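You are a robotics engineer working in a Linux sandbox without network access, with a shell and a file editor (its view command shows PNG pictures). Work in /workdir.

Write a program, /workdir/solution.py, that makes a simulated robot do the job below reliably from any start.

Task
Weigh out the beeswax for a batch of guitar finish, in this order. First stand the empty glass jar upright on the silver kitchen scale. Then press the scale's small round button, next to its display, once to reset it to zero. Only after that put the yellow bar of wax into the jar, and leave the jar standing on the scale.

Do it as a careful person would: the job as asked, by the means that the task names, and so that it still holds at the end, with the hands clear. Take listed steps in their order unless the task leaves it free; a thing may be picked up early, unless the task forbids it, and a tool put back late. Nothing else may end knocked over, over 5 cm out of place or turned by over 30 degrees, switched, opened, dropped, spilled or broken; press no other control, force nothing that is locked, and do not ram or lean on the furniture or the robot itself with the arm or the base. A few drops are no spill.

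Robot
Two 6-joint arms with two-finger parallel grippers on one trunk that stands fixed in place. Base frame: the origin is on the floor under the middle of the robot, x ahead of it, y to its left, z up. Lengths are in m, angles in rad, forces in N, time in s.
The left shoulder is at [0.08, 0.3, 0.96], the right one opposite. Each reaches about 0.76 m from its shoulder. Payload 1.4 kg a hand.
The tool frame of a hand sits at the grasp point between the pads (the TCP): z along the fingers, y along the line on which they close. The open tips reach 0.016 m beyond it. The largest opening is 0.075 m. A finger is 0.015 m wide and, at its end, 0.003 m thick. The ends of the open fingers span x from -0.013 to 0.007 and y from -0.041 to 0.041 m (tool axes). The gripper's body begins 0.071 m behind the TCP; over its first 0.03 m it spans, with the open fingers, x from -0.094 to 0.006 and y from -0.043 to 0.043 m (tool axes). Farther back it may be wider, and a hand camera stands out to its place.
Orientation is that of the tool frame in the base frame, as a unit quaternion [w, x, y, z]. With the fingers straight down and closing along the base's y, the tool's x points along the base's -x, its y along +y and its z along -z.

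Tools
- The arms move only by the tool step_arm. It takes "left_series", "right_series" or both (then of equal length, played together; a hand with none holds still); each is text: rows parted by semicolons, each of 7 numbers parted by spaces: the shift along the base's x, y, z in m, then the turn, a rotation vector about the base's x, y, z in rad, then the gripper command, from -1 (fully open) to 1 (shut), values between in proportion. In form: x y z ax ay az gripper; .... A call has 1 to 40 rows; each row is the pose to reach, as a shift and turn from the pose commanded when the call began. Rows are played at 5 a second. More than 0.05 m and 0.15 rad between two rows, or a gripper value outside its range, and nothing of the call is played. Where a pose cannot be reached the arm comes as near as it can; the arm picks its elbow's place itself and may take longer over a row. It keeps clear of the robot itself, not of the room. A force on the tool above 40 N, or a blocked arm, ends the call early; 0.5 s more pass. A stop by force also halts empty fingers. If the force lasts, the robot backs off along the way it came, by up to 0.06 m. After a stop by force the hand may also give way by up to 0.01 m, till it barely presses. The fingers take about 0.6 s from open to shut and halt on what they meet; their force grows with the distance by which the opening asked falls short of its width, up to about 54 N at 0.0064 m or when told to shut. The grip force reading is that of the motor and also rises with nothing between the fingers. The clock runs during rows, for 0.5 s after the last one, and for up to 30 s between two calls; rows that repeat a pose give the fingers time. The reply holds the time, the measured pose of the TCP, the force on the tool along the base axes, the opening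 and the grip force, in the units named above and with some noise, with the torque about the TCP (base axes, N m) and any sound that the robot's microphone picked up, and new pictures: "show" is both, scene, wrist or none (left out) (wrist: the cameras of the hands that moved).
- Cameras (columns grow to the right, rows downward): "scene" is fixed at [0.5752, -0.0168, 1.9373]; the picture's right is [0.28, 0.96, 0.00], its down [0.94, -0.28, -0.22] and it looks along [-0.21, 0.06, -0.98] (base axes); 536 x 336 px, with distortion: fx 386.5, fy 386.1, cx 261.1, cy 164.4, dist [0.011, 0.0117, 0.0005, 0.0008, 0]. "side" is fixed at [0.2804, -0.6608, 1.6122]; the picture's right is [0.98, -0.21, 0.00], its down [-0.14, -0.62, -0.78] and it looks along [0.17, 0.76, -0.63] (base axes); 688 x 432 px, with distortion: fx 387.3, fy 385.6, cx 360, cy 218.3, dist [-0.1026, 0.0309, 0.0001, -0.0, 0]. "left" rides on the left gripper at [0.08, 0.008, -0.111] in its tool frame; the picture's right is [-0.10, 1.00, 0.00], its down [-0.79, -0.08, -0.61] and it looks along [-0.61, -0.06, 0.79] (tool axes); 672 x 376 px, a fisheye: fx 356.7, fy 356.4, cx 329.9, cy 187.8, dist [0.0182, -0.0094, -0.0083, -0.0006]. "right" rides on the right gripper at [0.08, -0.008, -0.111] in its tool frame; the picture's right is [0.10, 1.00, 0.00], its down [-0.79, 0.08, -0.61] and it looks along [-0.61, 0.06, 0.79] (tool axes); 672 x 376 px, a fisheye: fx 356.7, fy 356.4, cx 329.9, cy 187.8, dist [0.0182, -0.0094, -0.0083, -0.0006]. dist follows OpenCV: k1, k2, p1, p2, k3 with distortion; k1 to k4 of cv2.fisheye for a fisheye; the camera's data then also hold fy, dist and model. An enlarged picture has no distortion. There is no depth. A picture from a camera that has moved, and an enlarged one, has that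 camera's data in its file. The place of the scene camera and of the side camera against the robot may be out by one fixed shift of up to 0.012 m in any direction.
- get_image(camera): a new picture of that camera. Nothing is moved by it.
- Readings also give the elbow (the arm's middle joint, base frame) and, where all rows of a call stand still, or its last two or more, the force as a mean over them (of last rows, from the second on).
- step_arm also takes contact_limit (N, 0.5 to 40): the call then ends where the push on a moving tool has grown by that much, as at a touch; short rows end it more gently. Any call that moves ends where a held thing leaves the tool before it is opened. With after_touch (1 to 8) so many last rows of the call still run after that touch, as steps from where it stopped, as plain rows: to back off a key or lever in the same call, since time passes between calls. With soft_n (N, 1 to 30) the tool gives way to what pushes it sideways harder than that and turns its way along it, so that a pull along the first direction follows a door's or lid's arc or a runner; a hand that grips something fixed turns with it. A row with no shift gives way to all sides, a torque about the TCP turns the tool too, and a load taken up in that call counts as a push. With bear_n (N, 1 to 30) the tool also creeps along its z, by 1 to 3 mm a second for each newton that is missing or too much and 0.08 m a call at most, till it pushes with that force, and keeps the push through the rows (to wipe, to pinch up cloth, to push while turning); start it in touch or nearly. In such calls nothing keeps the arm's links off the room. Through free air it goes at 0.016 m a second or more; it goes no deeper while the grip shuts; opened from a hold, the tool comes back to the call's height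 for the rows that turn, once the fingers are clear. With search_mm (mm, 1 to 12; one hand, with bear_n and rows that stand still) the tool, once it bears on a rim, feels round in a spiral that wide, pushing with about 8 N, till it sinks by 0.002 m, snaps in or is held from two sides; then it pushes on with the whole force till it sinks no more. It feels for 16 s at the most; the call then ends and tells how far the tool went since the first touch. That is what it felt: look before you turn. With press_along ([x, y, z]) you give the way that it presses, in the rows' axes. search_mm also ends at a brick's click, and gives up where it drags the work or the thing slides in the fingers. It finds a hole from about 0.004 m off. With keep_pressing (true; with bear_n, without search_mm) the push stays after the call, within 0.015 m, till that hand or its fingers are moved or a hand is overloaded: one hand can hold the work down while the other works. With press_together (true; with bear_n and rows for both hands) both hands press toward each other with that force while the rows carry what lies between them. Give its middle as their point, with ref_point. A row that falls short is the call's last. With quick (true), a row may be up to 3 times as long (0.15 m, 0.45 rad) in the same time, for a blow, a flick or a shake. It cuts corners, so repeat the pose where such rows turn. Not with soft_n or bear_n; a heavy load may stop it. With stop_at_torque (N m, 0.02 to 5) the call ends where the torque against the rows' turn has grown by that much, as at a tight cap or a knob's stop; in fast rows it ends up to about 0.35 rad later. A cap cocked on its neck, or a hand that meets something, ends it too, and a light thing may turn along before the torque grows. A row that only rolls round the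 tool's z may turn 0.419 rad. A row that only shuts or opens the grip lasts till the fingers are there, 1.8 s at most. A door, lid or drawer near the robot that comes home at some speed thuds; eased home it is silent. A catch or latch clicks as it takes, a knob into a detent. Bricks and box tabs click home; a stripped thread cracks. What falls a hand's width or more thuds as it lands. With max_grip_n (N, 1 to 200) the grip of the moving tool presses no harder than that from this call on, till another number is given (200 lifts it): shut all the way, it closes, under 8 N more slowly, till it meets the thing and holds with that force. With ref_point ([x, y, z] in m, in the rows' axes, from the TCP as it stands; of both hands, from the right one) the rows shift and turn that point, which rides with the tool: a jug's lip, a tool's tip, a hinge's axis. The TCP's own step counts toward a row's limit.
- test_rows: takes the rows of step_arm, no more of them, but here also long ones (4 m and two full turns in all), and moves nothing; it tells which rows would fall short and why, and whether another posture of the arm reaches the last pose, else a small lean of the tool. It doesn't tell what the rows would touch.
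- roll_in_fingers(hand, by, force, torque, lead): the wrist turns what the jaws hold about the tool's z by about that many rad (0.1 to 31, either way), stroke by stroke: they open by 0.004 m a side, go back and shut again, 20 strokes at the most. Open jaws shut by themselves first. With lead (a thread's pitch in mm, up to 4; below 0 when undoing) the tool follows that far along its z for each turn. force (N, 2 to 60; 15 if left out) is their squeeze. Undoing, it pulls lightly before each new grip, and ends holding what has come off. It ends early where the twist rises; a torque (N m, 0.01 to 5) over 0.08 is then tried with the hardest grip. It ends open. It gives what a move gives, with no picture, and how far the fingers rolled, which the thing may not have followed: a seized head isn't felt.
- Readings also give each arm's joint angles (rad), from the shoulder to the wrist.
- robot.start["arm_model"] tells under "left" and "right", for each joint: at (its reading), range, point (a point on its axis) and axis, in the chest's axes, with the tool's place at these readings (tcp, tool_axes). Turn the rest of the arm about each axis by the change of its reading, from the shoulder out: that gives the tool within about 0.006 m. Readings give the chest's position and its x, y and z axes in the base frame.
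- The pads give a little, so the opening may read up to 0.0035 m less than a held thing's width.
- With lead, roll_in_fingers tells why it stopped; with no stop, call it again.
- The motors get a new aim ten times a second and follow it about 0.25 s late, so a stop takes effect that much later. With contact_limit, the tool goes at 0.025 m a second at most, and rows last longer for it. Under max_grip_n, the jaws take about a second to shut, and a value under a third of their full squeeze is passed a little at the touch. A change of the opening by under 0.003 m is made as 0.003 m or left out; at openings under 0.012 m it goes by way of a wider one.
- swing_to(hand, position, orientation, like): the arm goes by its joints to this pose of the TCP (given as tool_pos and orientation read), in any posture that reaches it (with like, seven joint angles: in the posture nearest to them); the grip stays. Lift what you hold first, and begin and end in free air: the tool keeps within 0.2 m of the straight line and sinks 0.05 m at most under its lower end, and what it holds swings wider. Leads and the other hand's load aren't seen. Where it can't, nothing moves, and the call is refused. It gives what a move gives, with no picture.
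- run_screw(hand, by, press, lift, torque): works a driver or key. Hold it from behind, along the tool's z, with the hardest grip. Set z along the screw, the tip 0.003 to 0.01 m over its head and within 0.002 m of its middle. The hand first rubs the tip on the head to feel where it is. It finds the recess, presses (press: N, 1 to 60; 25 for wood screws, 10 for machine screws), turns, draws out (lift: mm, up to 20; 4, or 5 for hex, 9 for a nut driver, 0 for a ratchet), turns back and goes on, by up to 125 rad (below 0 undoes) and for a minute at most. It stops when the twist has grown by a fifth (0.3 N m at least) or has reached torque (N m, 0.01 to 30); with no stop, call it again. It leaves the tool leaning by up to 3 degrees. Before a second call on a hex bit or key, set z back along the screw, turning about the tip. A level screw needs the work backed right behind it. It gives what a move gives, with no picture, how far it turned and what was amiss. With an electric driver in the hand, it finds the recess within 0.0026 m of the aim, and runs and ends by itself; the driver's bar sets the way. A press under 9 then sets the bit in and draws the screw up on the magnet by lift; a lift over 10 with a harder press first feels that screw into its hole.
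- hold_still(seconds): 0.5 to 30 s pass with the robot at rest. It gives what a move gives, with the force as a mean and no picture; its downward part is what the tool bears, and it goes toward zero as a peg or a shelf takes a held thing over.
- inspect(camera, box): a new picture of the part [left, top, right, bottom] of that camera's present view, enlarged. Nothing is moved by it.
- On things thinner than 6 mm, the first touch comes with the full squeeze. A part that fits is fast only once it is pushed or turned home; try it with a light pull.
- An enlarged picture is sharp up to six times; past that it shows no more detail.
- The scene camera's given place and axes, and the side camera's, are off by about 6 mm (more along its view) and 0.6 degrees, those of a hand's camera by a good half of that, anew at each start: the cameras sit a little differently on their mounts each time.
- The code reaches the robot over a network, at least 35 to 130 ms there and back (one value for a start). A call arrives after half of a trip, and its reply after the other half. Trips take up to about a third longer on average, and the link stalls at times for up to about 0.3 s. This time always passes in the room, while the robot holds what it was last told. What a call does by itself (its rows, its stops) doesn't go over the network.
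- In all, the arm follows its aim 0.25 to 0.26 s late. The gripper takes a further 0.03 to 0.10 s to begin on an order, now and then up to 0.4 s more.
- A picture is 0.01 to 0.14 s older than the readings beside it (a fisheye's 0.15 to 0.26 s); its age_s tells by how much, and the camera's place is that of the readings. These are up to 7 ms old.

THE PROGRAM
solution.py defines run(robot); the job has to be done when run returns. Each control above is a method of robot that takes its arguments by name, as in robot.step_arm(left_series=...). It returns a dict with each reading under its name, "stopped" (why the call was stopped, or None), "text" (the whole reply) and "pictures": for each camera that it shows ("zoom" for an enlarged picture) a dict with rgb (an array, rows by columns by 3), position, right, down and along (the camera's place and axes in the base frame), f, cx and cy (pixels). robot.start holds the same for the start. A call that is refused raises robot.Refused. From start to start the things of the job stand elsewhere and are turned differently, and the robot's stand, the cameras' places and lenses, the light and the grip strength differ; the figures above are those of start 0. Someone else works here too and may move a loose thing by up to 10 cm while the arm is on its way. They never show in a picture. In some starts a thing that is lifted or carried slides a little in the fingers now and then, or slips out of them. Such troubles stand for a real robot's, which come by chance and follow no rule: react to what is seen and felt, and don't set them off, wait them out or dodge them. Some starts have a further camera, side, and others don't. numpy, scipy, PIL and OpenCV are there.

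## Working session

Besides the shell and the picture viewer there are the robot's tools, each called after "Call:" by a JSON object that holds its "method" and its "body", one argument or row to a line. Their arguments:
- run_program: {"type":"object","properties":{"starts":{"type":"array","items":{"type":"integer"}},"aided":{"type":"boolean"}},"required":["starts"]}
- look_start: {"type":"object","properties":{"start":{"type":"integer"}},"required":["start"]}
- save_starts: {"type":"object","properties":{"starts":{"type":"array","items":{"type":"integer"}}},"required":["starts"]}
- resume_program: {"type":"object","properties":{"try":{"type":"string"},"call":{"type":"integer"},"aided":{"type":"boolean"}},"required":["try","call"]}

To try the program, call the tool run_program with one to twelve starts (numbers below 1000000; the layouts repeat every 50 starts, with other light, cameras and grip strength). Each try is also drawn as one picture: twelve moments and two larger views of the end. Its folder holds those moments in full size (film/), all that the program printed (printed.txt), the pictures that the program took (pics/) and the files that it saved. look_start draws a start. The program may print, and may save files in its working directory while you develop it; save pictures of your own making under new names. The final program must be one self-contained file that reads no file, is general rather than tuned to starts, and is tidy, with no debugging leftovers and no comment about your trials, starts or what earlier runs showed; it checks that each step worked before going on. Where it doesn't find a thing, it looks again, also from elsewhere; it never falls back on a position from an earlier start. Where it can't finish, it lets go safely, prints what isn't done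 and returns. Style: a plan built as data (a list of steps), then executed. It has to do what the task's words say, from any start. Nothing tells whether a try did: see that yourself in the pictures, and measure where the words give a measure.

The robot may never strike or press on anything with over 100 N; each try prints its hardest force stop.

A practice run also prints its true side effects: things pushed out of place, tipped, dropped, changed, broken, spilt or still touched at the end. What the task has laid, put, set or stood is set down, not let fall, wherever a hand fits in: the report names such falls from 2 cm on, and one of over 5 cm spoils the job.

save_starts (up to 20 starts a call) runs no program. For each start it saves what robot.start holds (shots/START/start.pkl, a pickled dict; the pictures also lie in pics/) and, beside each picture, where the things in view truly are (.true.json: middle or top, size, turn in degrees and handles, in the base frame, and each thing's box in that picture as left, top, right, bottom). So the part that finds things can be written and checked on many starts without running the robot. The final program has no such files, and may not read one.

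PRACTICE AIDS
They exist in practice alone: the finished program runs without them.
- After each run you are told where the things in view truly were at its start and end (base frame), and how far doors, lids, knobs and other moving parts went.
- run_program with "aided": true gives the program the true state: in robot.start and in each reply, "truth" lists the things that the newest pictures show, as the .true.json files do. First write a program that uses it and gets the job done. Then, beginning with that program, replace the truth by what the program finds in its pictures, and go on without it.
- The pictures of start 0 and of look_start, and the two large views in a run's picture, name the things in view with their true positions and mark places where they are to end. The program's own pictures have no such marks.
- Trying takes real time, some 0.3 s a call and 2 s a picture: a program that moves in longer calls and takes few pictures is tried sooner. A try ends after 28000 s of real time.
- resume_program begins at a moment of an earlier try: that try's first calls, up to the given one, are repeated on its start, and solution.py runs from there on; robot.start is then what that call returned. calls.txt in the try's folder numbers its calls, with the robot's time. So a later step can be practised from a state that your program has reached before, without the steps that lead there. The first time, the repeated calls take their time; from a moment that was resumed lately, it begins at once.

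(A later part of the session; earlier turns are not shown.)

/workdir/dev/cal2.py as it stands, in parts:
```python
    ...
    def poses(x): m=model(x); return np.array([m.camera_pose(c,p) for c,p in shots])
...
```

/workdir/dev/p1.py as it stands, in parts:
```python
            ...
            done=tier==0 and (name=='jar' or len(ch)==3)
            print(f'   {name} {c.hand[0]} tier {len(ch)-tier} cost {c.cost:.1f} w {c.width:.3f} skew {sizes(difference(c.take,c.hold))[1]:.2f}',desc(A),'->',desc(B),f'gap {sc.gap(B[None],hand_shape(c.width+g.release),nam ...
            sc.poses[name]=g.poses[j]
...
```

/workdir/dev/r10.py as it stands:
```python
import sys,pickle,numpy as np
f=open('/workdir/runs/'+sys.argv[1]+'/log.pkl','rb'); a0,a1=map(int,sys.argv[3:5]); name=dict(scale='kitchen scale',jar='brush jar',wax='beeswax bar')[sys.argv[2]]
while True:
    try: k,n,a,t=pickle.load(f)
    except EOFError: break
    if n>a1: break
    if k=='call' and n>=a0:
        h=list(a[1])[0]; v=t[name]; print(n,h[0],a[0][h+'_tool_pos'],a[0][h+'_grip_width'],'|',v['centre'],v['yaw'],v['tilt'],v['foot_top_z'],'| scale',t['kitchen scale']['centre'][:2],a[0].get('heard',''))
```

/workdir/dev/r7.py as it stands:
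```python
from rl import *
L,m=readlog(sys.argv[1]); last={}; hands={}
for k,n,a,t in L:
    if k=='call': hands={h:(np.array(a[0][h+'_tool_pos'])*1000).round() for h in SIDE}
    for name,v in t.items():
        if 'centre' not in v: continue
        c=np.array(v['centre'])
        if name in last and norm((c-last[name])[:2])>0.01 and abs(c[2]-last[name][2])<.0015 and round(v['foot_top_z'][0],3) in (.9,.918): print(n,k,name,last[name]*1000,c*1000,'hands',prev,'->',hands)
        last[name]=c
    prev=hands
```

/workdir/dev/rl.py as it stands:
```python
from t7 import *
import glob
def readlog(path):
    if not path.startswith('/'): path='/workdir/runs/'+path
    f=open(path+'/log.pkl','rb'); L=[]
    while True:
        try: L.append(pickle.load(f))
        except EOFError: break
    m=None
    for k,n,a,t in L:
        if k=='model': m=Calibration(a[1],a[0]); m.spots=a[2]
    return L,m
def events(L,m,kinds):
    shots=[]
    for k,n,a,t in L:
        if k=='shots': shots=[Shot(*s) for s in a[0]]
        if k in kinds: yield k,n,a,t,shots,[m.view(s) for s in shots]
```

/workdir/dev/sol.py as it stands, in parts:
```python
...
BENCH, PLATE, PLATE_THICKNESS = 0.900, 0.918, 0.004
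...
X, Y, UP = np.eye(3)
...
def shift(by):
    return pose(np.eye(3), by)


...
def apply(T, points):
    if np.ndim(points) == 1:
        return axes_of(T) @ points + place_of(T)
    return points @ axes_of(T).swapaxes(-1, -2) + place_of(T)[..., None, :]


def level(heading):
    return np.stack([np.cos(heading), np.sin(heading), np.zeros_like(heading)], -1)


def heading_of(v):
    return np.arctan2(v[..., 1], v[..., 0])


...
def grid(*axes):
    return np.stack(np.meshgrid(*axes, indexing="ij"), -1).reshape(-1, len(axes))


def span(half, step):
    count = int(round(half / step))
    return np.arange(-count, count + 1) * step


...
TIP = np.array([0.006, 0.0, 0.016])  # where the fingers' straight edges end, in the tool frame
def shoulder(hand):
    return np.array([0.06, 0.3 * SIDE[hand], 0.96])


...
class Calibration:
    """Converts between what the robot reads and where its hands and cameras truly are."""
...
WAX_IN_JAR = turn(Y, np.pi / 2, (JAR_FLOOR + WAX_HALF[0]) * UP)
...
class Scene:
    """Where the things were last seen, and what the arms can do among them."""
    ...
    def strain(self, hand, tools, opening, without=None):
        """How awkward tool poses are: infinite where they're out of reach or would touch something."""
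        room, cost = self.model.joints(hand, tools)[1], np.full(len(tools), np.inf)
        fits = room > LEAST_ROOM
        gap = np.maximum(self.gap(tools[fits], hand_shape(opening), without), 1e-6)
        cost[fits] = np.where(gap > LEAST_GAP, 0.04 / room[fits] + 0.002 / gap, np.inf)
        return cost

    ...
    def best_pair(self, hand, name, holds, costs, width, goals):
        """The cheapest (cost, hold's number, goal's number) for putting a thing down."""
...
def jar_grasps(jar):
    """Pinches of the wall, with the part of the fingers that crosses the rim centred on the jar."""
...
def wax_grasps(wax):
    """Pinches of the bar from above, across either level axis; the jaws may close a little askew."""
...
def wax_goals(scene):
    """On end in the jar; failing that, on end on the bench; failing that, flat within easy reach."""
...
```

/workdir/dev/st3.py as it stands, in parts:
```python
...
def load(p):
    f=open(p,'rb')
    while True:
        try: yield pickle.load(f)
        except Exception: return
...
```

Call:
{"method": "run_program", "body": {
  "starts": [126,113,11,28,103,105,109,114,115,116,117,118],
  "aided": true
}}

```text
start 126: the program ran to its end; ended at 275 s after 350 calls; force stops 0; side effects: none; picture: runs/020_start126/film.png
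truly, at the start (base frame, m): brush jar middle [0.597, 0.25, 0.955], turned 65.0 degrees; kitchen scale middle [0.562, -0.008, 0.909], turned -97.0 degrees; kitchen scale tare button middle [0.47, -0.052, 0.919], slid to -0.0 (shut 0.0, open 0.002); beeswax bar middle [0.401, -0.207, 0.912], turned 21.0 degrees; pencil middle [0.68, 0.207, 0.904], turned -82.0 degrees; try square middle [0.712, 0.483, 0.908], turned -88.0 degrees; eraser middle [0.7, 0.35, 0.906], turned -70.0 degrees
truly, at the end (base frame, m): brush jar middle [0.55, -0.011, 0.973], turned 46.0 degrees; kitchen scale middle [0.562, -0.008, 0.909], turned -97.0 degrees; kitchen scale tare button middle [0.47, -0.052, 0.919], slid to -0.0 (shut 0.0, open 0.002); beeswax bar middle [0.545, -0.014, 0.957], turned 31.0 degrees
truly, parts that move: kitchen scale tare button slides from 0 (shut) to 2 (open) mm: -0 at the start, -0 to 2 on the way, -0 at the end; bevel tongue turns from 0 (shut) to 175 (open) degrees: 9 at the start, 9 to 9 on the way, 9 at the end
Done: the jar stands on the zeroed scale, with the wax in it.

start 113: the program ran to its end; ended at 275 s after 358 calls; force stops 0; side effects: none; picture: runs/020_start113/film.png
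truly, at the start (base frame, m): brush jar middle [0.644, 0.277, 0.955], turned -171.0 degrees; kitchen scale middle [0.568, 0.017, 0.909], turned -94.0 degrees; kitchen scale tare button middle [0.478, -0.032, 0.919], slid to -0.0 (shut 0.0, open 0.002); beeswax bar middle [0.624, -0.345, 0.912], turned -138.0 degrees; try square middle [0.762, 0.433, 0.908], turned -88.0 degrees; eraser middle [0.75, 0.3, 0.906], turned -70.0 degrees; pencil middle [0.73, 0.157, 0.904], turned -82.0 degrees
truly, at the end (base frame, m): brush jar middle [0.552, 0.012, 0.973], turned 172.0 degrees; kitchen scale middle [0.568, 0.017, 0.909], turned -94.0 degrees; kitchen scale tare button middle [0.478, -0.032, 0.919], slid to -0.0 (shut 0.0, open 0.002); beeswax bar middle [0.556, 0.018, 0.957], turned 68.0 degrees
truly, parts that move: kitchen scale tare button slides from 0 (shut) to 2 (open) mm: -0 at the start, -0 to 2 on the way, -0 at the end; bevel tongue turns from 0 (shut) to 175 (open) degrees: 9 at the start, 9 to 9 on the way, 9 at the end
Done: the jar stands on the zeroed scale, with the wax in it.

start 11: the program ran to its end; ended at 283 s after 353 calls; force stops 0; side effects: none; picture: runs/020_start11/film.png
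truly, at the start (base frame, m): brush jar middle [0.508, 0.128, 0.955], turned -56.0 degrees; kitchen scale middle [0.53, -0.141, 0.909], turned -110.0 degrees; kitchen scale tare button middle [0.43, -0.163, 0.919], slid to -0.0 (shut 0.0, open 0.002); beeswax bar middle [0.544, -0.37, 0.912], turned -180.0 degrees; try square middle [0.762, 0.433, 0.908], turned -88.0 degrees; eraser middle [0.75, 0.3, 0.906], turned -70.0 degrees; pencil middle [0.73, 0.157, 0.904], turned -82.0 degrees
truly, at the end (base frame, m): brush jar middle [0.533, -0.136, 0.973], turned -49.0 degrees; kitchen scale middle [0.53, -0.141, 0.909], turned -110.0 degrees; kitchen scale tare button middle [0.43, -0.163, 0.919], slid to -0.0 (shut 0.0, open 0.002); beeswax bar middle [0.533, -0.135, 0.957], turned 75.0 degrees
truly, parts that move: kitchen scale tare button slides from 0 (shut) to 2 (open) mm: -0 at the start, -0 to 2 on the way, -0 at the end
Done: the jar stands on the zeroed scale, with the wax in it.

start 28: the program ran to its end; ended at 330 s after 416 calls; force stops 0; side effects: none; picture: runs/020_start28/film.png
truly, at the start (base frame, m): brush jar middle [0.5, 0.265, 0.955], turned -17.0 degrees; kitchen scale middle [0.608, -0.044, 0.909], turned -83.0 degrees; kitchen scale tare button middle [0.53, -0.11, 0.919], slid to -0.0 (shut 0.0, open 0.002); beeswax bar middle [0.648, -0.286, 0.912], turned -89.0 degrees; pencil middle [0.73, 0.207, 0.904], turned -82.0 degrees; try square middle [0.762, 0.483, 0.908], turned -88.0 degrees
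truly, at the end (base frame, m): brush jar middle [0.586, -0.041, 0.973], turned -20.0 degrees; kitchen scale middle [0.608, -0.044, 0.909], turned -83.0 degrees; kitchen scale tare button middle [0.53, -0.11, 0.919], slid to -0.0 (shut 0.0, open 0.002); beeswax bar middle [0.581, -0.041, 0.957], turned -6.0 degrees
truly, parts that move: kitchen scale tare button slides from 0 (shut) to 2 (open) mm: -0 at the start, -0 to 2 on the way, -0 at the end
Done: the jar stands on the zeroed scale, with the wax in it.

start 103: the program ran to its end; ended at 280 s after 351 calls; force stops 0; side effects: none; picture: runs/020_start103/film.png
truly, at the start (base frame, m): brush jar middle [0.573, 0.175, 0.955], turned 106.0 degrees; kitchen scale middle [0.62, -0.05, 0.909], turned -90.0 degrees; kitchen scale tare button middle [0.534, -0.105, 0.919], slid to -0.0 (shut 0.0, open 0.002); beeswax bar middle [0.634, -0.214, 0.912], turned 66.0 degrees; try square middle [0.762, 0.433, 0.908], turned -88.0 degrees; pencil middle [0.73, 0.157, 0.904], turned -82.0 degrees; eraser middle [0.75, 0.3, 0.906], turned -70.0 degrees
truly, at the end (base frame, m): brush jar middle [0.598, -0.05, 0.973], turned 87.0 degrees; kitchen scale middle [0.62, -0.05, 0.909], turned -90.0 degrees; kitchen scale tare button middle [0.534, -0.105, 0.919], slid to -0.0 (shut 0.0, open 0.002); beeswax bar middle [0.599, -0.048, 0.957], turned -90.0 degrees
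truly, parts that move: kitchen scale tare button slides from 0 (shut) to 2 (open) mm: -0 at the start, -0 to 2 on the way, -0 at the end
Done: the jar stands on the zeroed scale, with the wax in it.

start 105: the program ran to its end; ended at 280 s after 354 calls; force stops 0; side effects: none; picture: runs/020_start105/film.png
truly, at the start (base frame, m): brush jar middle [0.374, 0.236, 0.955], turned -35.0 degrees; kitchen scale middle [0.441, -0.061, 0.909], turned -57.0 degrees; kitchen scale tare button middle [0.399, -0.154, 0.919], slid to -0.0 (shut 0.0, open 0.002); beeswax bar middle [0.497, -0.352, 0.912], turned -135.0 degrees; try square middle [0.662, 0.433, 0.908], turned -88.0 degrees; eraser middle [0.65, 0.3, 0.906], turned -70.0 degrees; pencil middle [0.63, 0.157, 0.904], turned -82.0 degrees
truly, at the end (base frame, m): brush jar middle [0.444, -0.062, 0.973], turned -64.0 degrees; kitchen scale middle [0.441, -0.061, 0.909], turned -57.0 degrees; kitchen scale tare button middle [0.399, -0.154, 0.919], slid to -0.0 (shut 0.0, open 0.002); beeswax bar middle [0.443, -0.062, 0.957], turned 171.0 degrees
truly, parts that move: kitchen scale tare button slides from 0 (shut) to 2 (open) mm: -0 at the start, -0 to 2 on the way, -0 at the end
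Done: the jar stands on the zeroed scale, with the wax in it.

start 109: the program ran to its end; ended at 265 s after 343 calls; force stops 0; side effects: none; picture: runs/020_start109/film.png
truly, at the start (base frame, m): brush jar middle [0.507, 0.163, 0.955], turned 75.0 degrees; kitchen scale middle [0.611, -0.179, 0.909], turned -88.0 degrees; kitchen scale tare button middle [0.527, -0.238, 0.919], slid to -0.0 (shut 0.0, open 0.002); beeswax bar middle [0.562, -0.319, 0.912], turned 6.0 degrees; try square middle [0.762, 0.333, 0.908], turned -88.0 degrees
truly, at the end (base frame, m): brush jar middle [0.604, -0.179, 0.973], turned 77.0 degrees; kitchen scale middle [0.611, -0.179, 0.909], turned -88.0 degrees; kitchen scale tare button middle [0.527, -0.238, 0.919], slid to -0.0 (shut 0.0, open 0.002); beeswax bar middle [0.597, -0.179, 0.957], turned -3.0 degrees
truly, parts that move: kitchen scale tare button slides from 0 (shut) to 2 (open) mm: -0 at the start, -0 to 2 on the way, -0 at the end
Done: the jar stands on the zeroed scale, with the wax in it.

start 114: the program ran to its end; ended at 671 s after 843 calls; force stops 0; side effects: none; picture: runs/020_start114/film.png
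truly, at the start (base frame, m): brush jar middle [0.552, 0.167, 0.955], turned -51.0 degrees; kitchen scale middle [0.668, -0.021, 0.909], turned -88.0 degrees; kitchen scale tare button middle [0.584, -0.079, 0.919], slid to -0.0 (shut 0.0, open 0.002); beeswax bar middle [0.445, -0.208, 0.912], turned -155.0 degrees; pencil middle [0.73, 0.257, 0.904], turned -82.0 degrees
truly, at the end (base frame, m): brush jar middle [0.689, -0.035, 0.973], turned -13.0 degrees; kitchen scale middle [0.668, -0.021, 0.909], turned -88.0 degrees; kitchen scale tare button middle [0.584, -0.079, 0.919], slid to -0.0 (shut 0.0, open 0.002); beeswax bar middle [0.575, -0.249, 0.935], turned -60.0 degrees
truly, parts that move: kitchen scale tare button slides from 0 (shut) to 2 (open) mm: -0 at the start, -0 to 1.7 on the way, -0 at the end; bevel locking knob turns from 0 (shut) to 120 (open) degrees: 0 at the start, 0 to 0 on the way, 0 at the end; bevel tongue turns from 0 (shut) to 175 (open) degrees: 9 at the start, 9 to 9 on the way, 9 at the end
Setback (stand the jar on the scale): the fingers missed the jar
Setback (stand the jar on the scale): stopped in row 1 (right hand): the held thing left the tool; the commanded pose is now the measured one
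Setback (lower the wax into the jar): stopped in row 1 (right hand): the held thing left the tool; the commanded pose is now the measured one
Not done: lower the wax into the jar

start 115: the program ran to its end; ended at 310 s after 391 calls; force stops 0; side effects: none; picture: runs/020_start115/film.png
truly, at the start (base frame, m): brush jar middle [0.635, 0.254, 0.955], turned -43.0 degrees; kitchen scale middle [0.575, 0.028, 0.909], turned -113.0 degrees; kitchen scale tare button middle [0.474, 0.011, 0.919], slid to -0.0 (shut 0.0, open 0.002); beeswax bar middle [0.713, -0.2, 0.912], turned -125.0 degrees; pencil middle [0.78, 0.207, 0.904], turned -82.0 degrees; try square middle [0.812, 0.483, 0.908], turned -88.0 degrees; eraser middle [0.8, 0.35, 0.906], turned -70.0 degrees
truly, at the end (base frame, m): brush jar middle [0.557, 0.02, 0.973], turned -80.0 degrees; kitchen scale middle [0.575, 0.028, 0.909], turned -113.0 degrees; kitchen scale tare button middle [0.474, 0.011, 0.919], slid to -0.0 (shut 0.0, open 0.002); beeswax bar middle [0.556, 0.021, 0.957], turned 164.0 degrees
truly, parts that move: kitchen scale tare button slides from 0 (shut) to 2 (open) mm: -0 at the start, -0 to 2 on the way, -0 at the end
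Setback (stand the jar on the scale): stopped in row 7 (left hand): the held thing left the tool; the commanded pose is now the measured one
Done: the jar stands on the zeroed scale, with the wax in it.

start 116: the program ran to its end; ended at 251 s after 351 calls; force stops 0; side effects: none; picture: runs/020_start116/film.png
truly, at the start (base frame, m): brush jar middle [0.547, 0.201, 0.955], turned -18.0 degrees; kitchen scale middle [0.497, -0.006, 0.909], turned -72.0 degrees; kitchen scale tare button middle [0.432, -0.084, 0.919], slid to -0.0 (shut 0.0, open 0.002); beeswax bar middle [0.534, -0.256, 0.912], turned -130.0 degrees; pencil middle [0.73, 0.207, 0.904], turned -82.0 degrees; try square middle [0.762, 0.483, 0.908], turned -88.0 degrees; eraser middle [0.75, 0.35, 0.906], turned -70.0 degrees
truly, at the end (base frame, m): brush jar middle [0.495, -0.007, 0.973], turned -13.0 degrees; kitchen scale middle [0.497, -0.006, 0.909], turned -72.0 degrees; kitchen scale tare button middle [0.432, -0.084, 0.919], slid to -0.0 (shut 0.0, open 0.002); beeswax bar middle [0.496, -0.006, 0.957], turned 87.0 degrees
truly, parts that move: kitchen scale tare button slides from 0 (shut) to 2 (open) mm: -0 at the start, -0 to 2 on the way, -0 at the end
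Done: the jar stands on the zeroed scale, with the wax in it.

start 117: the program ran to its end; ended at 286 s after 389 calls; force stops 0; side effects: none; picture: runs/020_start117/film.png
truly, at the start (base frame, m): brush jar middle [0.586, 0.206, 0.955], turned -33.0 degrees; kitchen scale middle [0.515, -0.007, 0.909], turned -78.0 degrees; kitchen scale tare button middle [0.443, -0.079, 0.919], slid to -0.0 (shut 0.0, open 0.002); beeswax bar middle [0.451, -0.187, 0.912], turned 156.0 degrees; pencil middle [0.68, 0.207, 0.904], turned -82.0 degrees; try square middle [0.712, 0.483, 0.908], turned -88.0 degrees; eraser middle [0.7, 0.35, 0.906], turned -70.0 degrees
truly, at the end (base frame, m): brush jar middle [0.509, -0.008, 0.973], turned -35.0 degrees; kitchen scale middle [0.515, -0.007, 0.909], turned -78.0 degrees; kitchen scale tare button middle [0.443, -0.079, 0.919], slid to -0.0 (shut 0.0, open 0.002); beeswax bar middle [0.505, -0.007, 0.957], turned 158.0 degrees
truly, parts that move: kitchen scale tare button slides from 0 (shut) to 2 (open) mm: -0 at the start, -0 to 2 on the way, -0 at the end; bevel tongue turns from 0 (shut) to 175 (open) degrees: 9 at the start, 9 to 9 on the way, 9 at the end
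Setback (stand the jar on the scale): the jar has been moved
Done: the jar stands on the zeroed scale, with the wax in it.

start 118: the program ran to its end; ended at 277 s after 349 calls; force stops 0; side effects: none; picture: runs/020_start118/film.png
truly, at the start (base frame, m): brush jar middle [0.492, 0.261, 0.955], turned -140.0 degrees; kitchen scale middle [0.545, 0.01, 0.909], turned -88.0 degrees; kitchen scale tare button middle [0.461, -0.048, 0.919], slid to -0.0 (shut 0.0, open 0.002); beeswax bar middle [0.475, -0.199, 0.912], turned 23.0 degrees; pencil middle [0.73, 0.257, 0.904], turned -82.0 degrees
truly, at the end (base frame, m): brush jar middle [0.531, 0.017, 0.973], turned -159.0 degrees; kitchen scale middle [0.545, 0.01, 0.909], turned -88.0 degrees; kitchen scale tare button middle [0.461, -0.048, 0.919], slid to -0.0 (shut 0.0, open 0.002); beeswax bar middle [0.535, 0.024, 0.957], turned -117.0 degrees
truly, parts that move: kitchen scale tare button slides from 0 (shut) to 2 (open) mm: -0 at the start, -0 to 2 on the way, -0 at the end
Done: the jar stands on the zeroed scale, with the wax in it.
```

View /workdir/runs/020_start114/film.png

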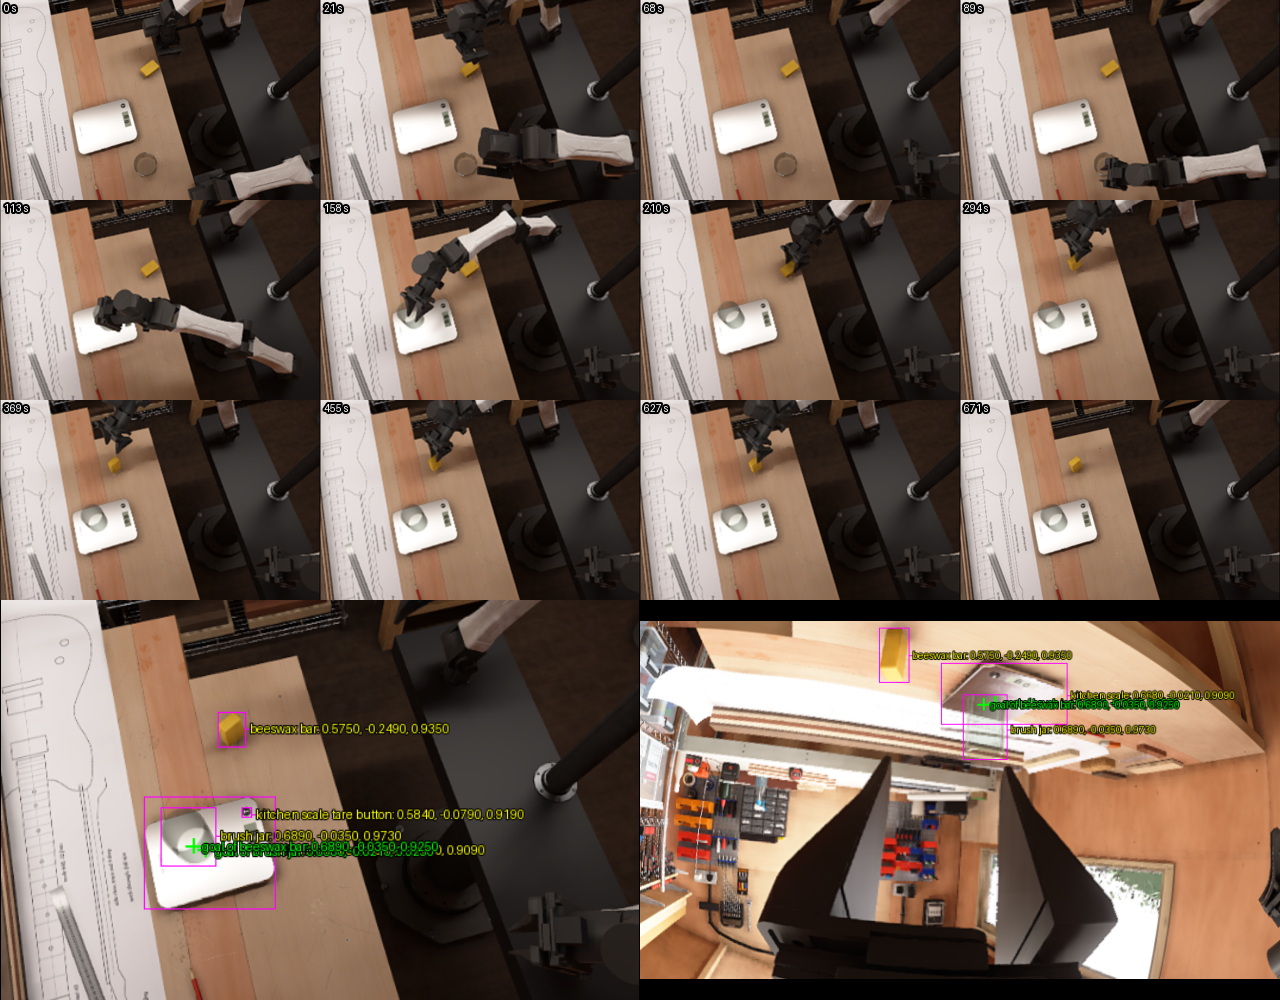

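```bash
cd /workdir && rm -rf runs/00*_start*/pics runs/01[0-49]_start*/pics; grep "\] step\|setback\|carry\|\] goal\|display\|spot jar" runs/020_start114/log.txt | sed 's/  */ /g' | cut -c1-120 | head -90; python dev/r7.py 020_start114 | head
```

```text
[0] step calibrate the arms and cameras
[57] step find the scale, the jar and the wax
[71] spot jar 0.22 ok at [551.7 167.8 955. ] moved [ 1.7 -82.2 0. 0. 0. 0. ] up 0.0 | err [-0.3 0.8 0. ] tilt 0 foot [0.
[75] spot jar 0.015 ok at [551.3 167.5 955. ] moved [-0.3 -0.3 0. 0. 0. 0. ] up 0.0 | err [-0.7 0.5 0. ] tilt 0 foot [0.
[90] spot jar 0.015 ok at [551.3 167.5 955. ] moved [ 0. -0. 0. 0. 0. 0.] up 0.0 | err [-0.7 0.5 0. ] tilt 0 foot [0.9, 
[97] step stand the jar on the scale
[97] carry left cost 11.9 w 0.006
[101] spot jar 0.015 ok at [551.3 167.3 955. ] moved [ 0. -0.2 0. 0. 0. 0. ] up 0.0 | err [-0.7 0.3 0. ] tilt 0 foot [0.
[106] spot jar 0.015 ok at [551.3 167.2 955. ] moved [-0. -0.2 0. 0. 0. 0. ] up 0.0 | err [-0.7 0.2 0. ] tilt 0 foot [0.
[119] goal [647.2 -28.3 918. ] (11.2, 0.0)
[129] goal [646.9 -28.3 918. ] (10.6, 0.0)
[150] spot jar 0.015 ok at [647.2 -29. 973. ] moved [-0.2 -0.3 -2.7 -0.2 0.4 -0.3] up 0.0 | err [-0.8 0. 0. ] tilt 0 foo
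[157] step zero the scale
[163] spot jar 0.015 ok at [647.4 -29.7 973. ] moved [ 0.2 -0.7 0. 0. 0. 0. ] up 0.0 | err [-0.6 -0.7 0. ] tilt 0 foot [
[183] spot jar 0.015 NO at [629.7 -36. 973. ] moved [-17.7 -6.3 0. 0. 0. 0. ] up 0.0 | err [-70.3 14. 0. ] tilt 0 foot [
[187] spot jar 0.12 ok at [699.2 -50.7 973. ] moved [ 51.8 -21. 0. 0. 0. 0. ] up 0.0 | err [-0.8 -0.7 0. ] tilt 0 foot [
[191] spot jar 0.015 ok at [699.4 -50.7 973. ] moved [0.2 0. 0. 0. 0. 0. ] up 0.0 | err [-0.6 -0.7 0. ] tilt 0 foot [0.9
[202] display (Counter({'0': 4}),)
[202] step stand the jar on the scale
[202] carry right cost 12.7 w 0.006
[208] spot jar 0.015 ok at [699.4 -50.7 973. ] moved [0. 0. 0. 0. 0. 0.] up 0.0 | err [-0.6 -0.7 0. ] tilt 0 foot [0.918
[212] spot jar 0.015 ok at [699.4 -50.7 973. ] moved [0. 0. 0. 0. 0. 0.] up 0.0 | err [-0.6 -0.7 0. ] tilt 0 foot [0.918
[218] setback the fingers missed the jar
[229] spot jar 0.015 ok at [697.1 -49.9 973. ] moved [-3.3 0. 3.7 0. 0.1 -0.1] up 0.0 | err [ 0.1 -0.9 0. ] tilt 0 foot 
[240] display (Counter({'0': 4}),)
[240] step stand the wax on end
[240] carry right cost 2.9 w 0.045
[262] goal [ 525. -225. 935.] (2.5, 0.0)
[268] spot jar 0.015 ok at [697.1 -50.1 973. ] moved [ 0. -0.2 0. 0. 0. 0. ] up 0.0 | err [ 0.1 -1.1 0. ] tilt 0 foot [0
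[272] goal [ 525. -225. 935.] (1.5, 0.0)
[276] spot jar 0.015 ok at [697.1 -50.1 973. ] moved [0. 0. 0. 0. 0. 0.] up 0.0 | err [ 0.1 -1.1 0. ] tilt 0 foot [0.918
[299] spot jar 0.015 ok at [697.1 -50.3 973. ] moved [ 0. -0.2 0. 0. 0. 0. ] up 0.0 | err [ 0.1 -1.3 0. ] tilt 0 foot [0
[311] display (Counter({'0': 4}),)
[311] step lower the wax into the jar
[311] carry right cost 2.1 w 0.025
[334] goal [ 550. -250. 935.] (1.4, 0.0)
[341] spot jar 0.015 ok at [697.1 -50.1 973. ] moved [0. 0.2 0. 0. 0. 0. ] up 0.0 | err [ 0.1 -1.1 0. ] tilt 0 foot [0.9
[345] goal [ 575. -250. 935.] (1.3, 0.0)
[350] spot jar 0.015 ok at [697.1 -50.1 973. ] moved [0. 0. 0. 0. 0. 0.] up 0.0 | err [ 0.1 -1.1 0. ] tilt 0 foot [0.918
[354] goal [ 575. -250. 935.] (1.2, 0.0)
[359] spot jar 0.015 ok at [697.1 -49.9 973. ] moved [0. 0.2 0. 0. 0. 0. ] up 0.0 | err [ 0.1 -0.9 0. ] tilt 0 foot [0.9
[384] spot jar 0.015 ok at [696.9 -49.8 973. ] moved [-0.2 0.2 0. 0. 0. 0. ] up 0.0 | err [-0.1 -0.8 0. ] tilt 0 foot [0
[396] display (Counter({'0': 4}),)
[396] step stand the jar on the scale
[396] carry right cost 12.5 w 0.006
[401] spot jar 0.015 ok at [696.9 -49.9 973. ] moved [ 0. -0.2 0. 0. 0. 0. ] up 0.0 | err [-0.1 -0.9 0. ] tilt 0 foot [0
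[405] spot jar 0.015 ok at [697.1 -49.9 973. ] moved [0.2 0. 0. 0. 0. 0. ] up 0.0 | err [ 0.1 -0.9 0. ] tilt 0 foot [0.9
[420] setback stopped in row 1 (right hand): the held thing left the tool; the commanded pose is now the measured one
[433] spot jar 0.015 ok at [688.6 -35.9 973. ] moved [-10.8 12. 0. 0. 0. 0. ] up 0.0 | err [-0.4 -0.9 0. ] tilt 0 foot [
[445] display (Counter({'0': 4}),)
[445] step lower the wax into the jar
[445] carry right cost 2.1 w 0.025
[467] goal [ 575. -250. 935.] (1.2, 0.0)
[472] spot jar 0.015 ok at [688.6 -35.7 973. ] moved [0. 0.2 0. 0. 0. 0. ] up 0.0 | err [-0.4 -0.7 0. ] tilt 0 foot [0.9
[476] goal [ 575. -250. 935.] (1.2, 0.0)
[482] spot jar 0.015 ok at [688.6 -35.9 973. ] moved [ 0. -0.2 0. 0. 0. 0. ] up 0.0 | err [-0.4 -0.9 0. ] tilt 0 foot [0
[503] spot jar 0.015 ok at [688.4 -35.7 973. ] moved [-0.2 0.2 0. 0. 0. 0. ] up 0.0 | err [-0.6 -0.7 0. ] tilt 0 foot [0
[515] display (Counter({'0': 4}),)
[515] step lower the wax into the jar
[515] carry right cost 2.1 w 0.025
[540] goal [ 575. -250. 935.] (1.3, 0.0)
[545] spot jar 0.015 ok at [688.6 -35.9 973. ] moved [ 0.2 -0.2 0. 0. 0. 0. ] up 0.0 | err [-0.4 -0.9 0. ] tilt 0 foot [
[549] goal [ 575. -250. 935.] (1.2, 0.0)
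[554] spot jar 0.015 ok at [688.6 -35.7 973. ] moved [0. 0.2 0. 0. 0. 0. ] up 0.0 | err [-0.4 -0.7 0. ] tilt 0 foot [0.9
[575] spot jar 0.015 ok at [688.6 -35.9 973. ] moved [ 0. -0.2 0. 0. 0. 0. ] up 0.0 | err [-0.4 -0.9 0. ] tilt 0 foot [0
[587] display (Counter({'0': 4}),)
[587] step lower the wax into the jar
[587] carry right cost 2.1 w 0.025
[610] goal [ 575. -250. 935.] (1.3, 0.0)
[616] spot jar 0.015 ok at [688.6 -35.9 973. ] moved [0. 0. 0. 0. 0. 0.] up 0.0 | err [-0.4 -0.9 0. ] tilt 0 foot [0.918
[620] goal [ 575. -250. 935.] (1.2, 0.0)
[625] spot jar 0.015 ok at [688.6 -35.7 973. ] moved [0. 0.2 0. 0. 0. 0. ] up 0.0 | err [-0.4 -0.7 0. ] tilt 0 foot [0.9
[645] spot jar 0.015 ok at [688.6 -35.7 973. ] moved [0. 0. 0. 0. 0. 0.] up 0.0 | err [-0.4 -0.7 0. ] tilt 0 foot [0.918
[657] display (Counter({'0': 4}),)
[657] step lower the wax into the jar
[657] carry right cost 2.1 w 0.025
[674] setback stopped in row 1 (right hand): the held thing left the tool; the commanded pose is now the measured one
[687] spot jar 0.015 ok at [688.6 -35.5 973. ] moved [0. 0.2 0. 0. 0. 0. ] up 0.0 | err [-0.4 -0.5 0. ] tilt 0 foot [0.9
[699] display (Counter({'0': 4}),)
[699] step lower the wax into the jar
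[699] carry right cost 2.1 w 0.025
[721] goal [ 575. -250. 935.] (1.3, 0.0)
[727] spot jar 0.015 ok at [688.6 -35.7 973. ] moved [ 0. -0.2 0. 0. 0. 0. ] up 0.0 | err [-0.4 -0.7 0. ] tilt 0 foot [0
[731] goal [ 575. -250. 935.] (1.2, 0.0)
[736] spot jar 0.015 ok at [688.8 -35.9 973. ] moved [ 0.2 -0.2 0. 0. 0. 0. ] up 0.0 | err [-0.2 -0.9 0. ] tilt 0 foot [
[756] spot jar 0.015 ok at [688.6 -35.7 973. ] moved [-0.2 0.2 0. 0. 0. 0. ] up 0.0 | err [-0.4 -0.7 0. ] tilt 0 foot [0
[768] display (Counter({'0': 4}),)
[768] step lower the wax into the jar
[768] carry right cost 2.1 w 0.025
[795] goal [ 575. -250. 935.] (1.2, 0.0)
174 call brush jar [648. -29. 973.] [700. -50. 973.] hands {'left': array([ 265.,  280., 1175.]), 'right': array([ 570.,  -87., 1084.])} -> {'left': array([ 265.,  280., 1175.]), 'right': array([ 270., -277., 1170.])}
```

```bash
cd /workdir && grep -v "shots\|edges\|\] wax \|route" runs/020_start114/log.txt | sed 's/dq\[[^]]*\] //; s/  */ /g' | awk -F'[][]' '($2>=213 && $2<=219)||($2>=406 && $2<=422)||($2>=107 && $2<=120)' | cut -c1-170; python dev/r10.py 020_start114 jar 213 220; python dev/r10.py 020_start114 jar 406 423; cd dev; python - <<'E'
import sys,pickle,numpy as np
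from sol import *
f=open('/workdir/runs/020_start114/log.pkl','rb')
while True:
    try: k,n,a,t=pickle.load(f)
    except EOFError: break
    if k=='carry' and a[0][4]<0.01:
        H=a[0][3]; print(n,a[0][1],'lean',np.arccos(-H[2,2]).round(2),'heading',heading_of(H[:3,2]).round(2),'tip',apply(H,TIP).round(4))
E
```

```text
[107] call t=85.9 l n4 [ 562.7 199.3 1044.7] F[-0.1 -0.8 1.9] w29.6 g0.1 
[107] settle [ 0.2 -0.8 -6.7 -0.1 0.6 0.1]
[108] call t=86.8 l n1 [ 562.9 198.4 1040.6] F[-0.1 0.8 2.2] w29.6 g0.1 
[108] settle [-0.1 -0.9 -2.6 -0.1 0.1 0. ]
[109] call t=88.2 l n4 [ 564.2 199.1 1020.7] F[-0.4 -0.1 1.3] w29.6 g0.0 
[109] settle [-1.1 -0.6 -2.8 -0.1 0.1 0. ]
[110] call t=89.0 l n1 [ 563.4 199.2 1017.1] F[0.7 0.4 1.9] w29.6 g0.2 
[110] settle [-0.3 -0.6 0.8 -0.1 -0. 0.1]
[111] call t=91.2 l n4 [ 563.4 198.9 1017.1] F[-0.6 0.3 1.2] w6.1 g50.6 {'max_grip_n': 35} 
[112] call t=93.3 l n7 [ 556.2 199. 1024.3] F[-1.5 0.8 -4.5] w6.1 g50.3 
[112] settle [ 7.3 -1.3 28.4 -0.7 -4.1 -0. ]
[113] call t=94.6 l n3 [ 562.1 198.6 1042.5] F[ 5.1 -0.5 -2.1] w6.1 g49.6 
[113] settle [ 1.3 -0.3 10.5 -0.4 -1.8 -0. ]
[114] call t=95.6 l n2 [ 563.3 199.6 1045.7] F[ 2. -0.5 -2.9] w6.1 g50.1 
[114] settle [ 0.2 -0.3 7.4 -0.3 -1.2 -0.1]
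[115] call t=96.5 l n1 [ 562.9 198.2 1048.8] F[ 4.5 -1.3 -0.9] w6.1 g50.5 
[115] settle [ 0.2 -0.4 4.3 -0.2 -0.8 -0.1]
[119] follow jar [ 0.001 -0.002 -0.001 -0. 0.005] 0.255
[119] held jar ok at [552.4 167. 985.4] moved [ 1.5 -1.5 -0.5 -0. 0.3 0. ] up 1.2 | err [-0.6 -0. 0.4] tilt 1 foot [0.929, 1.041]
[119] goal [647.2 -28.3 918. ] (11.2, 0.0)
[120] call t=101.0 l n11 [ 655.2 6.6 1063.4] F[-10.5 6.6 -6.4] w5.7 g34.6 
[120] settle [-1.3 -4.6 -7.1 -0.8 1.5 -0. ]
[213] call t=158.5 r n4 [ 679.4 -23. 1049.7] F[ 3.7 -0.1 1.4] w30.0 g0.1 
[213] settle [-0.7 -0.6 -0.8 -0.1 -0.1 -0.4]
[214] call t=159.9 r n4 [ 679.1 -22.7 1025. ] F[-10.3 -2.6 -4.4] w30.0 g0.0 
[214] settle [ 0.4 -0.5 4. 0.2 -0.5 -0.3]
[215] call t=160.7 r n1 [ 679.5 -22.7 1025.5] F[-10.8 -4.5 -2.3] w30.0 g0.0 
[215] settle [ 0.2 -0.8 3.5 0.2 -0.4 -0.5]
[216] call t=161.6 r n1 [ 680. -22.7 1028.3] F[10.6 2.8 2.8] w30.0 g0.1 
[216] settle [-0.5 -0.5 0.7 0.1 0.1 -0. ]
[217] call t=164.0 r n4 [ 680.6 -23.1 1025.2] F[4.7 1.4 1.8] w10.6 g30.7 {'max_grip_n': 35} 
[218] call t=166.5 r n4 [ 681.3 -23.8 1024.6] F[-0.4 -0.2 -0. ] w30.8 g0.0 {'max_grip_n': 35} 
[218] setback the fingers missed the jar
[219] call t=169.4 r n11 [ 679.2 -25.3 1072.2] F[-6.7 -1.2 -3.5] w30.8 g0.1 
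[406] call t=327.1 r n4 [ 677.6 -21. 1046.5] F[5.4 0.6 1.2] w31.5 g0.0 
[406] settle [-0.8 -1.8 2.5 -0.1 -0.4 -0. ]
[407] call t=327.9 r n1 [ 678.4 -21.2 1045.9] F[9. 2.4 2.8] w31.5 g0.0 
[407] settle [-1.5 -1.8 3.1 -0.1 -0.1 -0.1]
[408] call t=328.8 r n1 [ 677.3 -21.9 1039. ] F[11.5 4.5 2.3] w31.5 g0.1 
[408] settle [-0.3 -1.4 9.9 0.2 -0.9 -0.1]
[409] call t=330.0 r n2 [ 676. -22.4 1042.4] F[15.5 5.3 3.7] w31.5 g0.0 
[409] settle [ 0.7 -0.4 6.5 0.3 -0.6 0.2]
[410] call t=330.8 r n1 [ 677.3 -23.5 1052.6] F[11.5 4.1 3.4] w31.5 g0.0 
[410] settle [ 0.4 -1.2 -3.7 -0. 0.4 -0.2]
[411] call t=331.7 r n1 [ 677.7 -24.1 1047.4] F[3. 0.7 0.3] w31.5 g0.2 
[411] settle [ 0.1 -1.1 1.5 0.2 0.1 -0.2]
[412] call t=333.5 r n4 [ 677.2 -23.4 1037.9] F[10.9 4. 3.5] w31.5 g0.1 
[412] settle [ 0.9 -1.1 -9. -0.2 0.9 -0.3]
[413] call t=334.4 r n1 [ 677. -24.8 1035.2] F[3.7 2. 1.2] w31.5 g0.1 
[413] settle [ 1.4 -0.3 -6.3 -0.1 0.6 -0.3]
[414] call t=335.2 r n1 [ 677.2 -24.1 1034.8] F[-5.4 -2.2 -1.3] w31.5 g0.0 
[414] settle [ 0.9 -0.4 -5.9 -0.1 0.6 -0.3]
[415] call t=336.0 r n1 [ 676.7 -24.4 1030.7] F[0.5 0. 2.1] w31.5 g0.1 
[415] settle [ 1.5 -0.3 -1.8 -0. 0.1 -0.3]
[416] call t=336.8 r n1 [ 677.3 -23.7 1029.5] F[-9.8 -4.6 -3. ] w31.5 g0.1 
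[416] settle [ 0.7 -0.5 -0.6 0. 0. -0.2]
[417] call t=339.8 r n4 [ 677.9 -24. 1027.5] F[-4.2 -1.4 0.3] w7.2 g43.9 {'max_grip_n': 35} 
[418] call t=341.8 r n7 [ 674.6 -26.8 1030.6] F[ 6.1 2.4 -0.9] w7.2 g43.8 
[418] settle [ 1.9 0.9 32.8 1.6 -4.3 0.3]
[419] call t=343.2 r n4 [ 676.8 -25.2 1051.6] F[-2.4 -1.6 -3.4] w8.7 g0.0 
[419] settle [-0.3 -0.6 11.8 0.4 -1.8 0.2]
[420] call t=344.2 r n2 [ 677.7 -23.9 1053.4] F[1.4 1.4 1. ] w0.0 g0.1 stopped in row 1 (right hand): the held thing left the tool; the commanded pose is now the measured
[420] setback stopped in row 1 (right hand): the held thing left the tool; the commanded pose is now the measured one
[421] call t=345.6 r n4 [ 677.7 -23.9 1053.4] F[1.9 0.7 1.1] w0.0 g0.0 {'max_grip_n': 35} 
[422] call t=347.2 r n4 [ 677.5 -24.2 1057.7] F[-1.6 -0.6 -0.2] w25.8 g0.1 {'max_grip_n': 35} 
213 r [0.6794, -0.023, 1.0497] 0.03 | [0.7, -0.05, 0.973] -46.0 0 [0.918, 1.028] | scale [0.668, -0.021] 
214 r [0.6791, -0.0227, 1.025] 0.03 | [0.7, -0.05, 0.973] -46.0 0 [0.918, 1.028] | scale [0.668, -0.021] 
215 r [0.6795, -0.0227, 1.0255] 0.03 | [0.7, -0.05, 0.973] -46.0 0 [0.918, 1.028] | scale [0.668, -0.021] 
216 r [0.68, -0.0227, 1.0283] 0.03 | [0.7, -0.05, 0.973] -46.0 0 [0.918, 1.028] | scale [0.668, -0.021] 
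217 r [0.6806, -0.0231, 1.0252] 0.0106 | [0.697, -0.05, 0.973] -50.0 1 [0.918, 1.029] | scale [0.668, -0.021] 
218 r [0.6813, -0.0238, 1.0246] 0.0308 | [0.697, -0.049, 0.973] -50.0 0 [0.918, 1.028] | scale [0.668, -0.021] 
219 r [0.6792, -0.0253, 1.0722] 0.0308 | [0.697, -0.049, 0.973] -50.0 0 [0.918, 1.028] | scale [0.668, -0.021] 
220 r [0.2687, -0.2767, 1.169] 0.0308 | [0.697, -0.049, 0.973] -50.0 0 [0.918, 1.028] | scale [0.668, -0.021] 
406 r [0.6776, -0.021, 1.0465] 0.0315 | [0.697, -0.049, 0.973] -50.0 0 [0.918, 1.028] | scale [0.668, -0.021] 
407 r [0.6784, -0.0212, 1.0459] 0.0315 | [0.697, -0.049, 0.973] -50.0 0 [0.918, 1.028] | scale [0.668, -0.021] 
408 r [0.6773, -0.0219, 1.039] 0.0315 | [0.697, -0.049, 0.973] -50.0 0 [0.918, 1.028] | scale [0.668, -0.021] 
409 r [0.676, -0.0224, 1.0424] 0.0315 | [0.697, -0.049, 0.973] -50.0 0 [0.918, 1.028] | scale [0.668, -0.021] 
410 r [0.6773, -0.0235, 1.0526] 0.0315 | [0.697, -0.049, 0.973] -50.0 0 [0.918, 1.028] | scale [0.668, -0.021] 
411 r [0.6777, -0.0241, 1.0474] 0.0315 | [0.697, -0.049, 0.973] -50.0 0 [0.918, 1.028] | scale [0.668, -0.021] 
412 r [0.6772, -0.0234, 1.0379] 0.0315 | [0.697, -0.049, 0.973] -50.0 0 [0.918, 1.028] | scale [0.668, -0.021] 
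413 r [0.677, -0.0248, 1.0352] 0.0315 | [0.697, -0.049, 0.973] -50.0 0 [0.918, 1.028] | scale [0.668, -0.021] 
414 r [0.6772, -0.0241, 1.0348] 0.0315 | [0.697, -0.049, 0.973] -50.0 0 [0.918, 1.028] | scale [0.668, -0.021] 
415 r [0.6767, -0.0244, 1.0307] 0.0315 | [0.697, -0.049, 0.973] -50.0 0 [0.918, 1.028] | scale [0.668, -0.021] 
416 r [0.6773, -0.0237, 1.0295] 0.0315 | [0.697, -0.049, 0.973] -50.0 0 [0.918, 1.028] | scale [0.668, -0.021] 
417 r [0.6779, -0.024, 1.0275] 0.0072 | [0.699, -0.047, 0.974] -45.0 2 [0.918, 1.031] | scale [0.668, -0.021] 
418 r [0.6746, -0.0268, 1.0306] 0.0072 | [0.694, -0.049, 0.975] -45.0 1 [0.919, 1.031] | scale [0.668, -0.021] 
419 r [0.6768, -0.0252, 1.0516] 0.0087 | [0.694, -0.039, 0.976] -35.0 5 [0.917, 1.035] | scale [0.668, -0.021] 
420 r [0.6777, -0.0239, 1.0534] 0.0 | [0.689, -0.035, 0.973] -13.0 0 [0.918, 1.028] | scale [0.668, -0.021] 
421 r [0.6777, -0.0239, 1.0534] 0.0 | [0.689, -0.035, 0.973] -13.0 0 [0.918, 1.028] | scale [0.668, -0.021] 
422 r [0.6775, -0.0242, 1.0577] 0.0258 | [0.689, -0.035, 0.973] -13.0 0 [0.918, 1.028] | scale [0.668, -0.021] 
423 r [0.6782, -0.0241, 1.0745] 0.0258 | [0.689, -0.035, 0.973] -13.0 0 [0.918, 1.028] | scale [0.668, -0.021] 
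97 left lean 1.1 heading -0.33 tip [0.0216 0.029  0.097 ]
202 right lean 1.15 heading 0.7 tip [-0.0123  0.0347  0.097 ]
396 right lean 1.15 heading 0.7 tip [-0.0123  0.0347  0.097 ]
```

```bash
cd /workdir/dev && cat p2.py | head -40; cat > p3.py <<'E'
import numpy as np,time
from sol import *
m=Calibration({})
spots=grid(np.arange(0.42,0.8,0.03),span(0.48,0.03))
sc=Scene(m,spots)
fam=wax_grasps(WAX_IN_JAR)
for r in np.arange(0.52,0.70,0.01):
    p=shoulder('right')*[1,1,0]+r*level(0.4)+PLATE*UP
    sc.poses=dict(scale=shift(p),jar=shift(p),wax=shift([0.55,-0.3,BENCH])@WAX_IN_JAR)
    g=wax_goals(sc)[0]; t=time.time(); out=[]
    for f in fam:
        c,i,j=sc.best_pair('right','wax',f.holds,f.costs.min(1),f.width,g)
        T=g.poses[j]@f.holds[i]
        out.append(f"w{f.width} cost {c:.1f} fall {1000*(g.poses[j][2,3]-0.956):.0f} lean {np.arccos(-T[2,2]):.2f}")
    jg=jar_grasps(None)[0]; c=jg.costs[:,0]+sc.strain('right',sc.poses['jar']@jg.holds,0.03)
    print(f"{r:.2f}",out,f"{time.time()-t:.1f}s",'jar take',round(c.min(),1),np.arccos(-jg.holds[c.argmin()][2,2]).round(2))
E
python p3.py
```

```text
import os; os.environ['OPENBLAS_NUM_THREADS']='1'
from p1 import *
rng=np.random.default_rng(int(sys.argv[1])); t0=time.time(); N=Counter()
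def foot(sc,name):
    if name=='scale': return apply(sc.poses[name],rectangle(SCALE_HALF,.005,12)[0]-.005*UP)
    return apply(sc.poses[name],THINGS[name].surface)*[1,1,0]+.91*UP
while time.time()-t0<500:
    n=rng.integers(30); sc=scene_of(n); name=rng.choice(['jar','wax','wax','scale'])
    sc.poses[name]=shift(rng.uniform(.05,.1)*level(rng.uniform(0,6.3)))@sc.poses[name]
    P=foot(sc,name)
    if sc.distance(P,name).min()<.01 or P[:,0].min()<sc.spots[:,0].min()-.06: continue
    N[name]+=1; start={k:(v[:2,3].round(3).tolist(),round(float(np.degrees(heading_of(v[:,0]))))) for k,v in sc.poses.items()}; hist=[]
    try:
      for th in ('jar','wax'):
        for k in range(5):
            ch=MOVES[th].goals(sc); c=sc.best_carry(th)
            for tier,g in enumerate(ch):
                cost,i,j=sc.best_pair(c.hand,th,c.hold[None],np.zeros(1),c.width,g)
                if np.isfinite(cost): break
            sc.poses[th]=g.poses[j]; hist.append(f'{th[0]}{c.hand[0]}{len(ch)-tier}')
            if tier==0 and (th=='jar' or len(ch)==3): break
        else: raise Setback('loop '+th)
        if th=='jar': button_press(sc)
    except Setback as e: N['fail',name]+=1; print(n,name,e,start,hist,flush=True)
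print(N)
0.52 ['w0.045 cost inf fall 1 lean 2.02', 'w0.025 cost 5.3 fall 16 lean 0.56'] 16.2s jar take 0.5 0.6
0.53 ['w0.045 cost inf fall 1 lean 2.02', 'w0.025 cost 5.5 fall 16 lean 0.56'] 14.4s jar take 0.5 0.6
0.54 ['w0.045 cost inf fall 1 lean 2.02', 'w0.025 cost 5.6 fall 16 lean 0.64'] 14.0s jar take 0.5 0.65
0.55 ['w0.045 cost inf fall 1 lean 2.02', 'w0.025 cost 5.8 fall 16 lean 0.64'] 13.5s jar take 0.6 0.7
0.56 ['w0.045 cost inf fall 1 lean 2.02', 'w0.025 cost 8.1 fall 22 lean 0.72'] 14.4s jar take 0.6 0.7
0.57 ['w0.045 cost inf fall 1 lean 2.02', 'w0.025 cost 8.3 fall 22 lean 0.72'] 14.1s jar take 0.7 0.75
0.58 ['w0.045 cost inf fall 1 lean 2.02', 'w0.025 cost 8.6 fall 25 lean 0.72'] 14.3s jar take 0.8 0.8
0.59 ['w0.045 cost inf fall 1 lean 2.02', 'w0.025 cost 8.8 fall 25 lean 0.80'] 14.7s jar take 0.9 0.8
0.60 ['w0.045 cost inf fall 1 lean 2.02', 'w0.025 cost 9.1 fall 28 lean 0.80'] 15.7s jar take 0.9 0.85
0.61 ['w0.045 cost inf fall 1 lean 2.02', 'w0.025 cost 9.2 fall 28 lean 0.88'] 13.9s jar take 1.1 0.9
0.62 ['w0.045 cost inf fall 1 lean 2.02', 'w0.025 cost 9.5 fall 31 lean 0.96'] 13.6s jar take 1.2 0.9
0.63 ['w0.045 cost inf fall 1 lean 2.02', 'w0.025 cost 9.5 fall 31 lean 0.96'] 12.9s jar take 1.3 0.95
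0.64 ['w0.045 cost inf fall 1 lean 2.02', 'w0.025 cost 9.7 fall 31 lean 0.96'] 13.1s jar take 1.5 1.0
0.65 ['w0.045 cost inf fall 1 lean 2.02', 'w0.025 cost 10.0 fall 34 lean 1.04'] 12.4s jar take 1.6 1.0
0.66 ['w0.045 cost inf fall 1 lean 2.02', 'w0.025 cost 10.2 fall 37 lean 1.04'] 12.2s jar take 1.8 1.05
0.67 ['w0.045 cost inf fall 1 lean 2.02', 'w0.025 cost 10.4 fall 37 lean 1.12'] 12.2s jar take 2.0 1.1
0.68 ['w0.045 cost inf fall 1 lean 2.02', 'w0.025 cost 10.6 fall 37 lean 1.12'] 12.6s jar take 2.4 1.1
0.69 ['w0.045 cost inf fall 1 lean 2.02', 'w0.025 cost inf fall 1 lean 2.02'] 12.3s jar take 2.7 1.15
```

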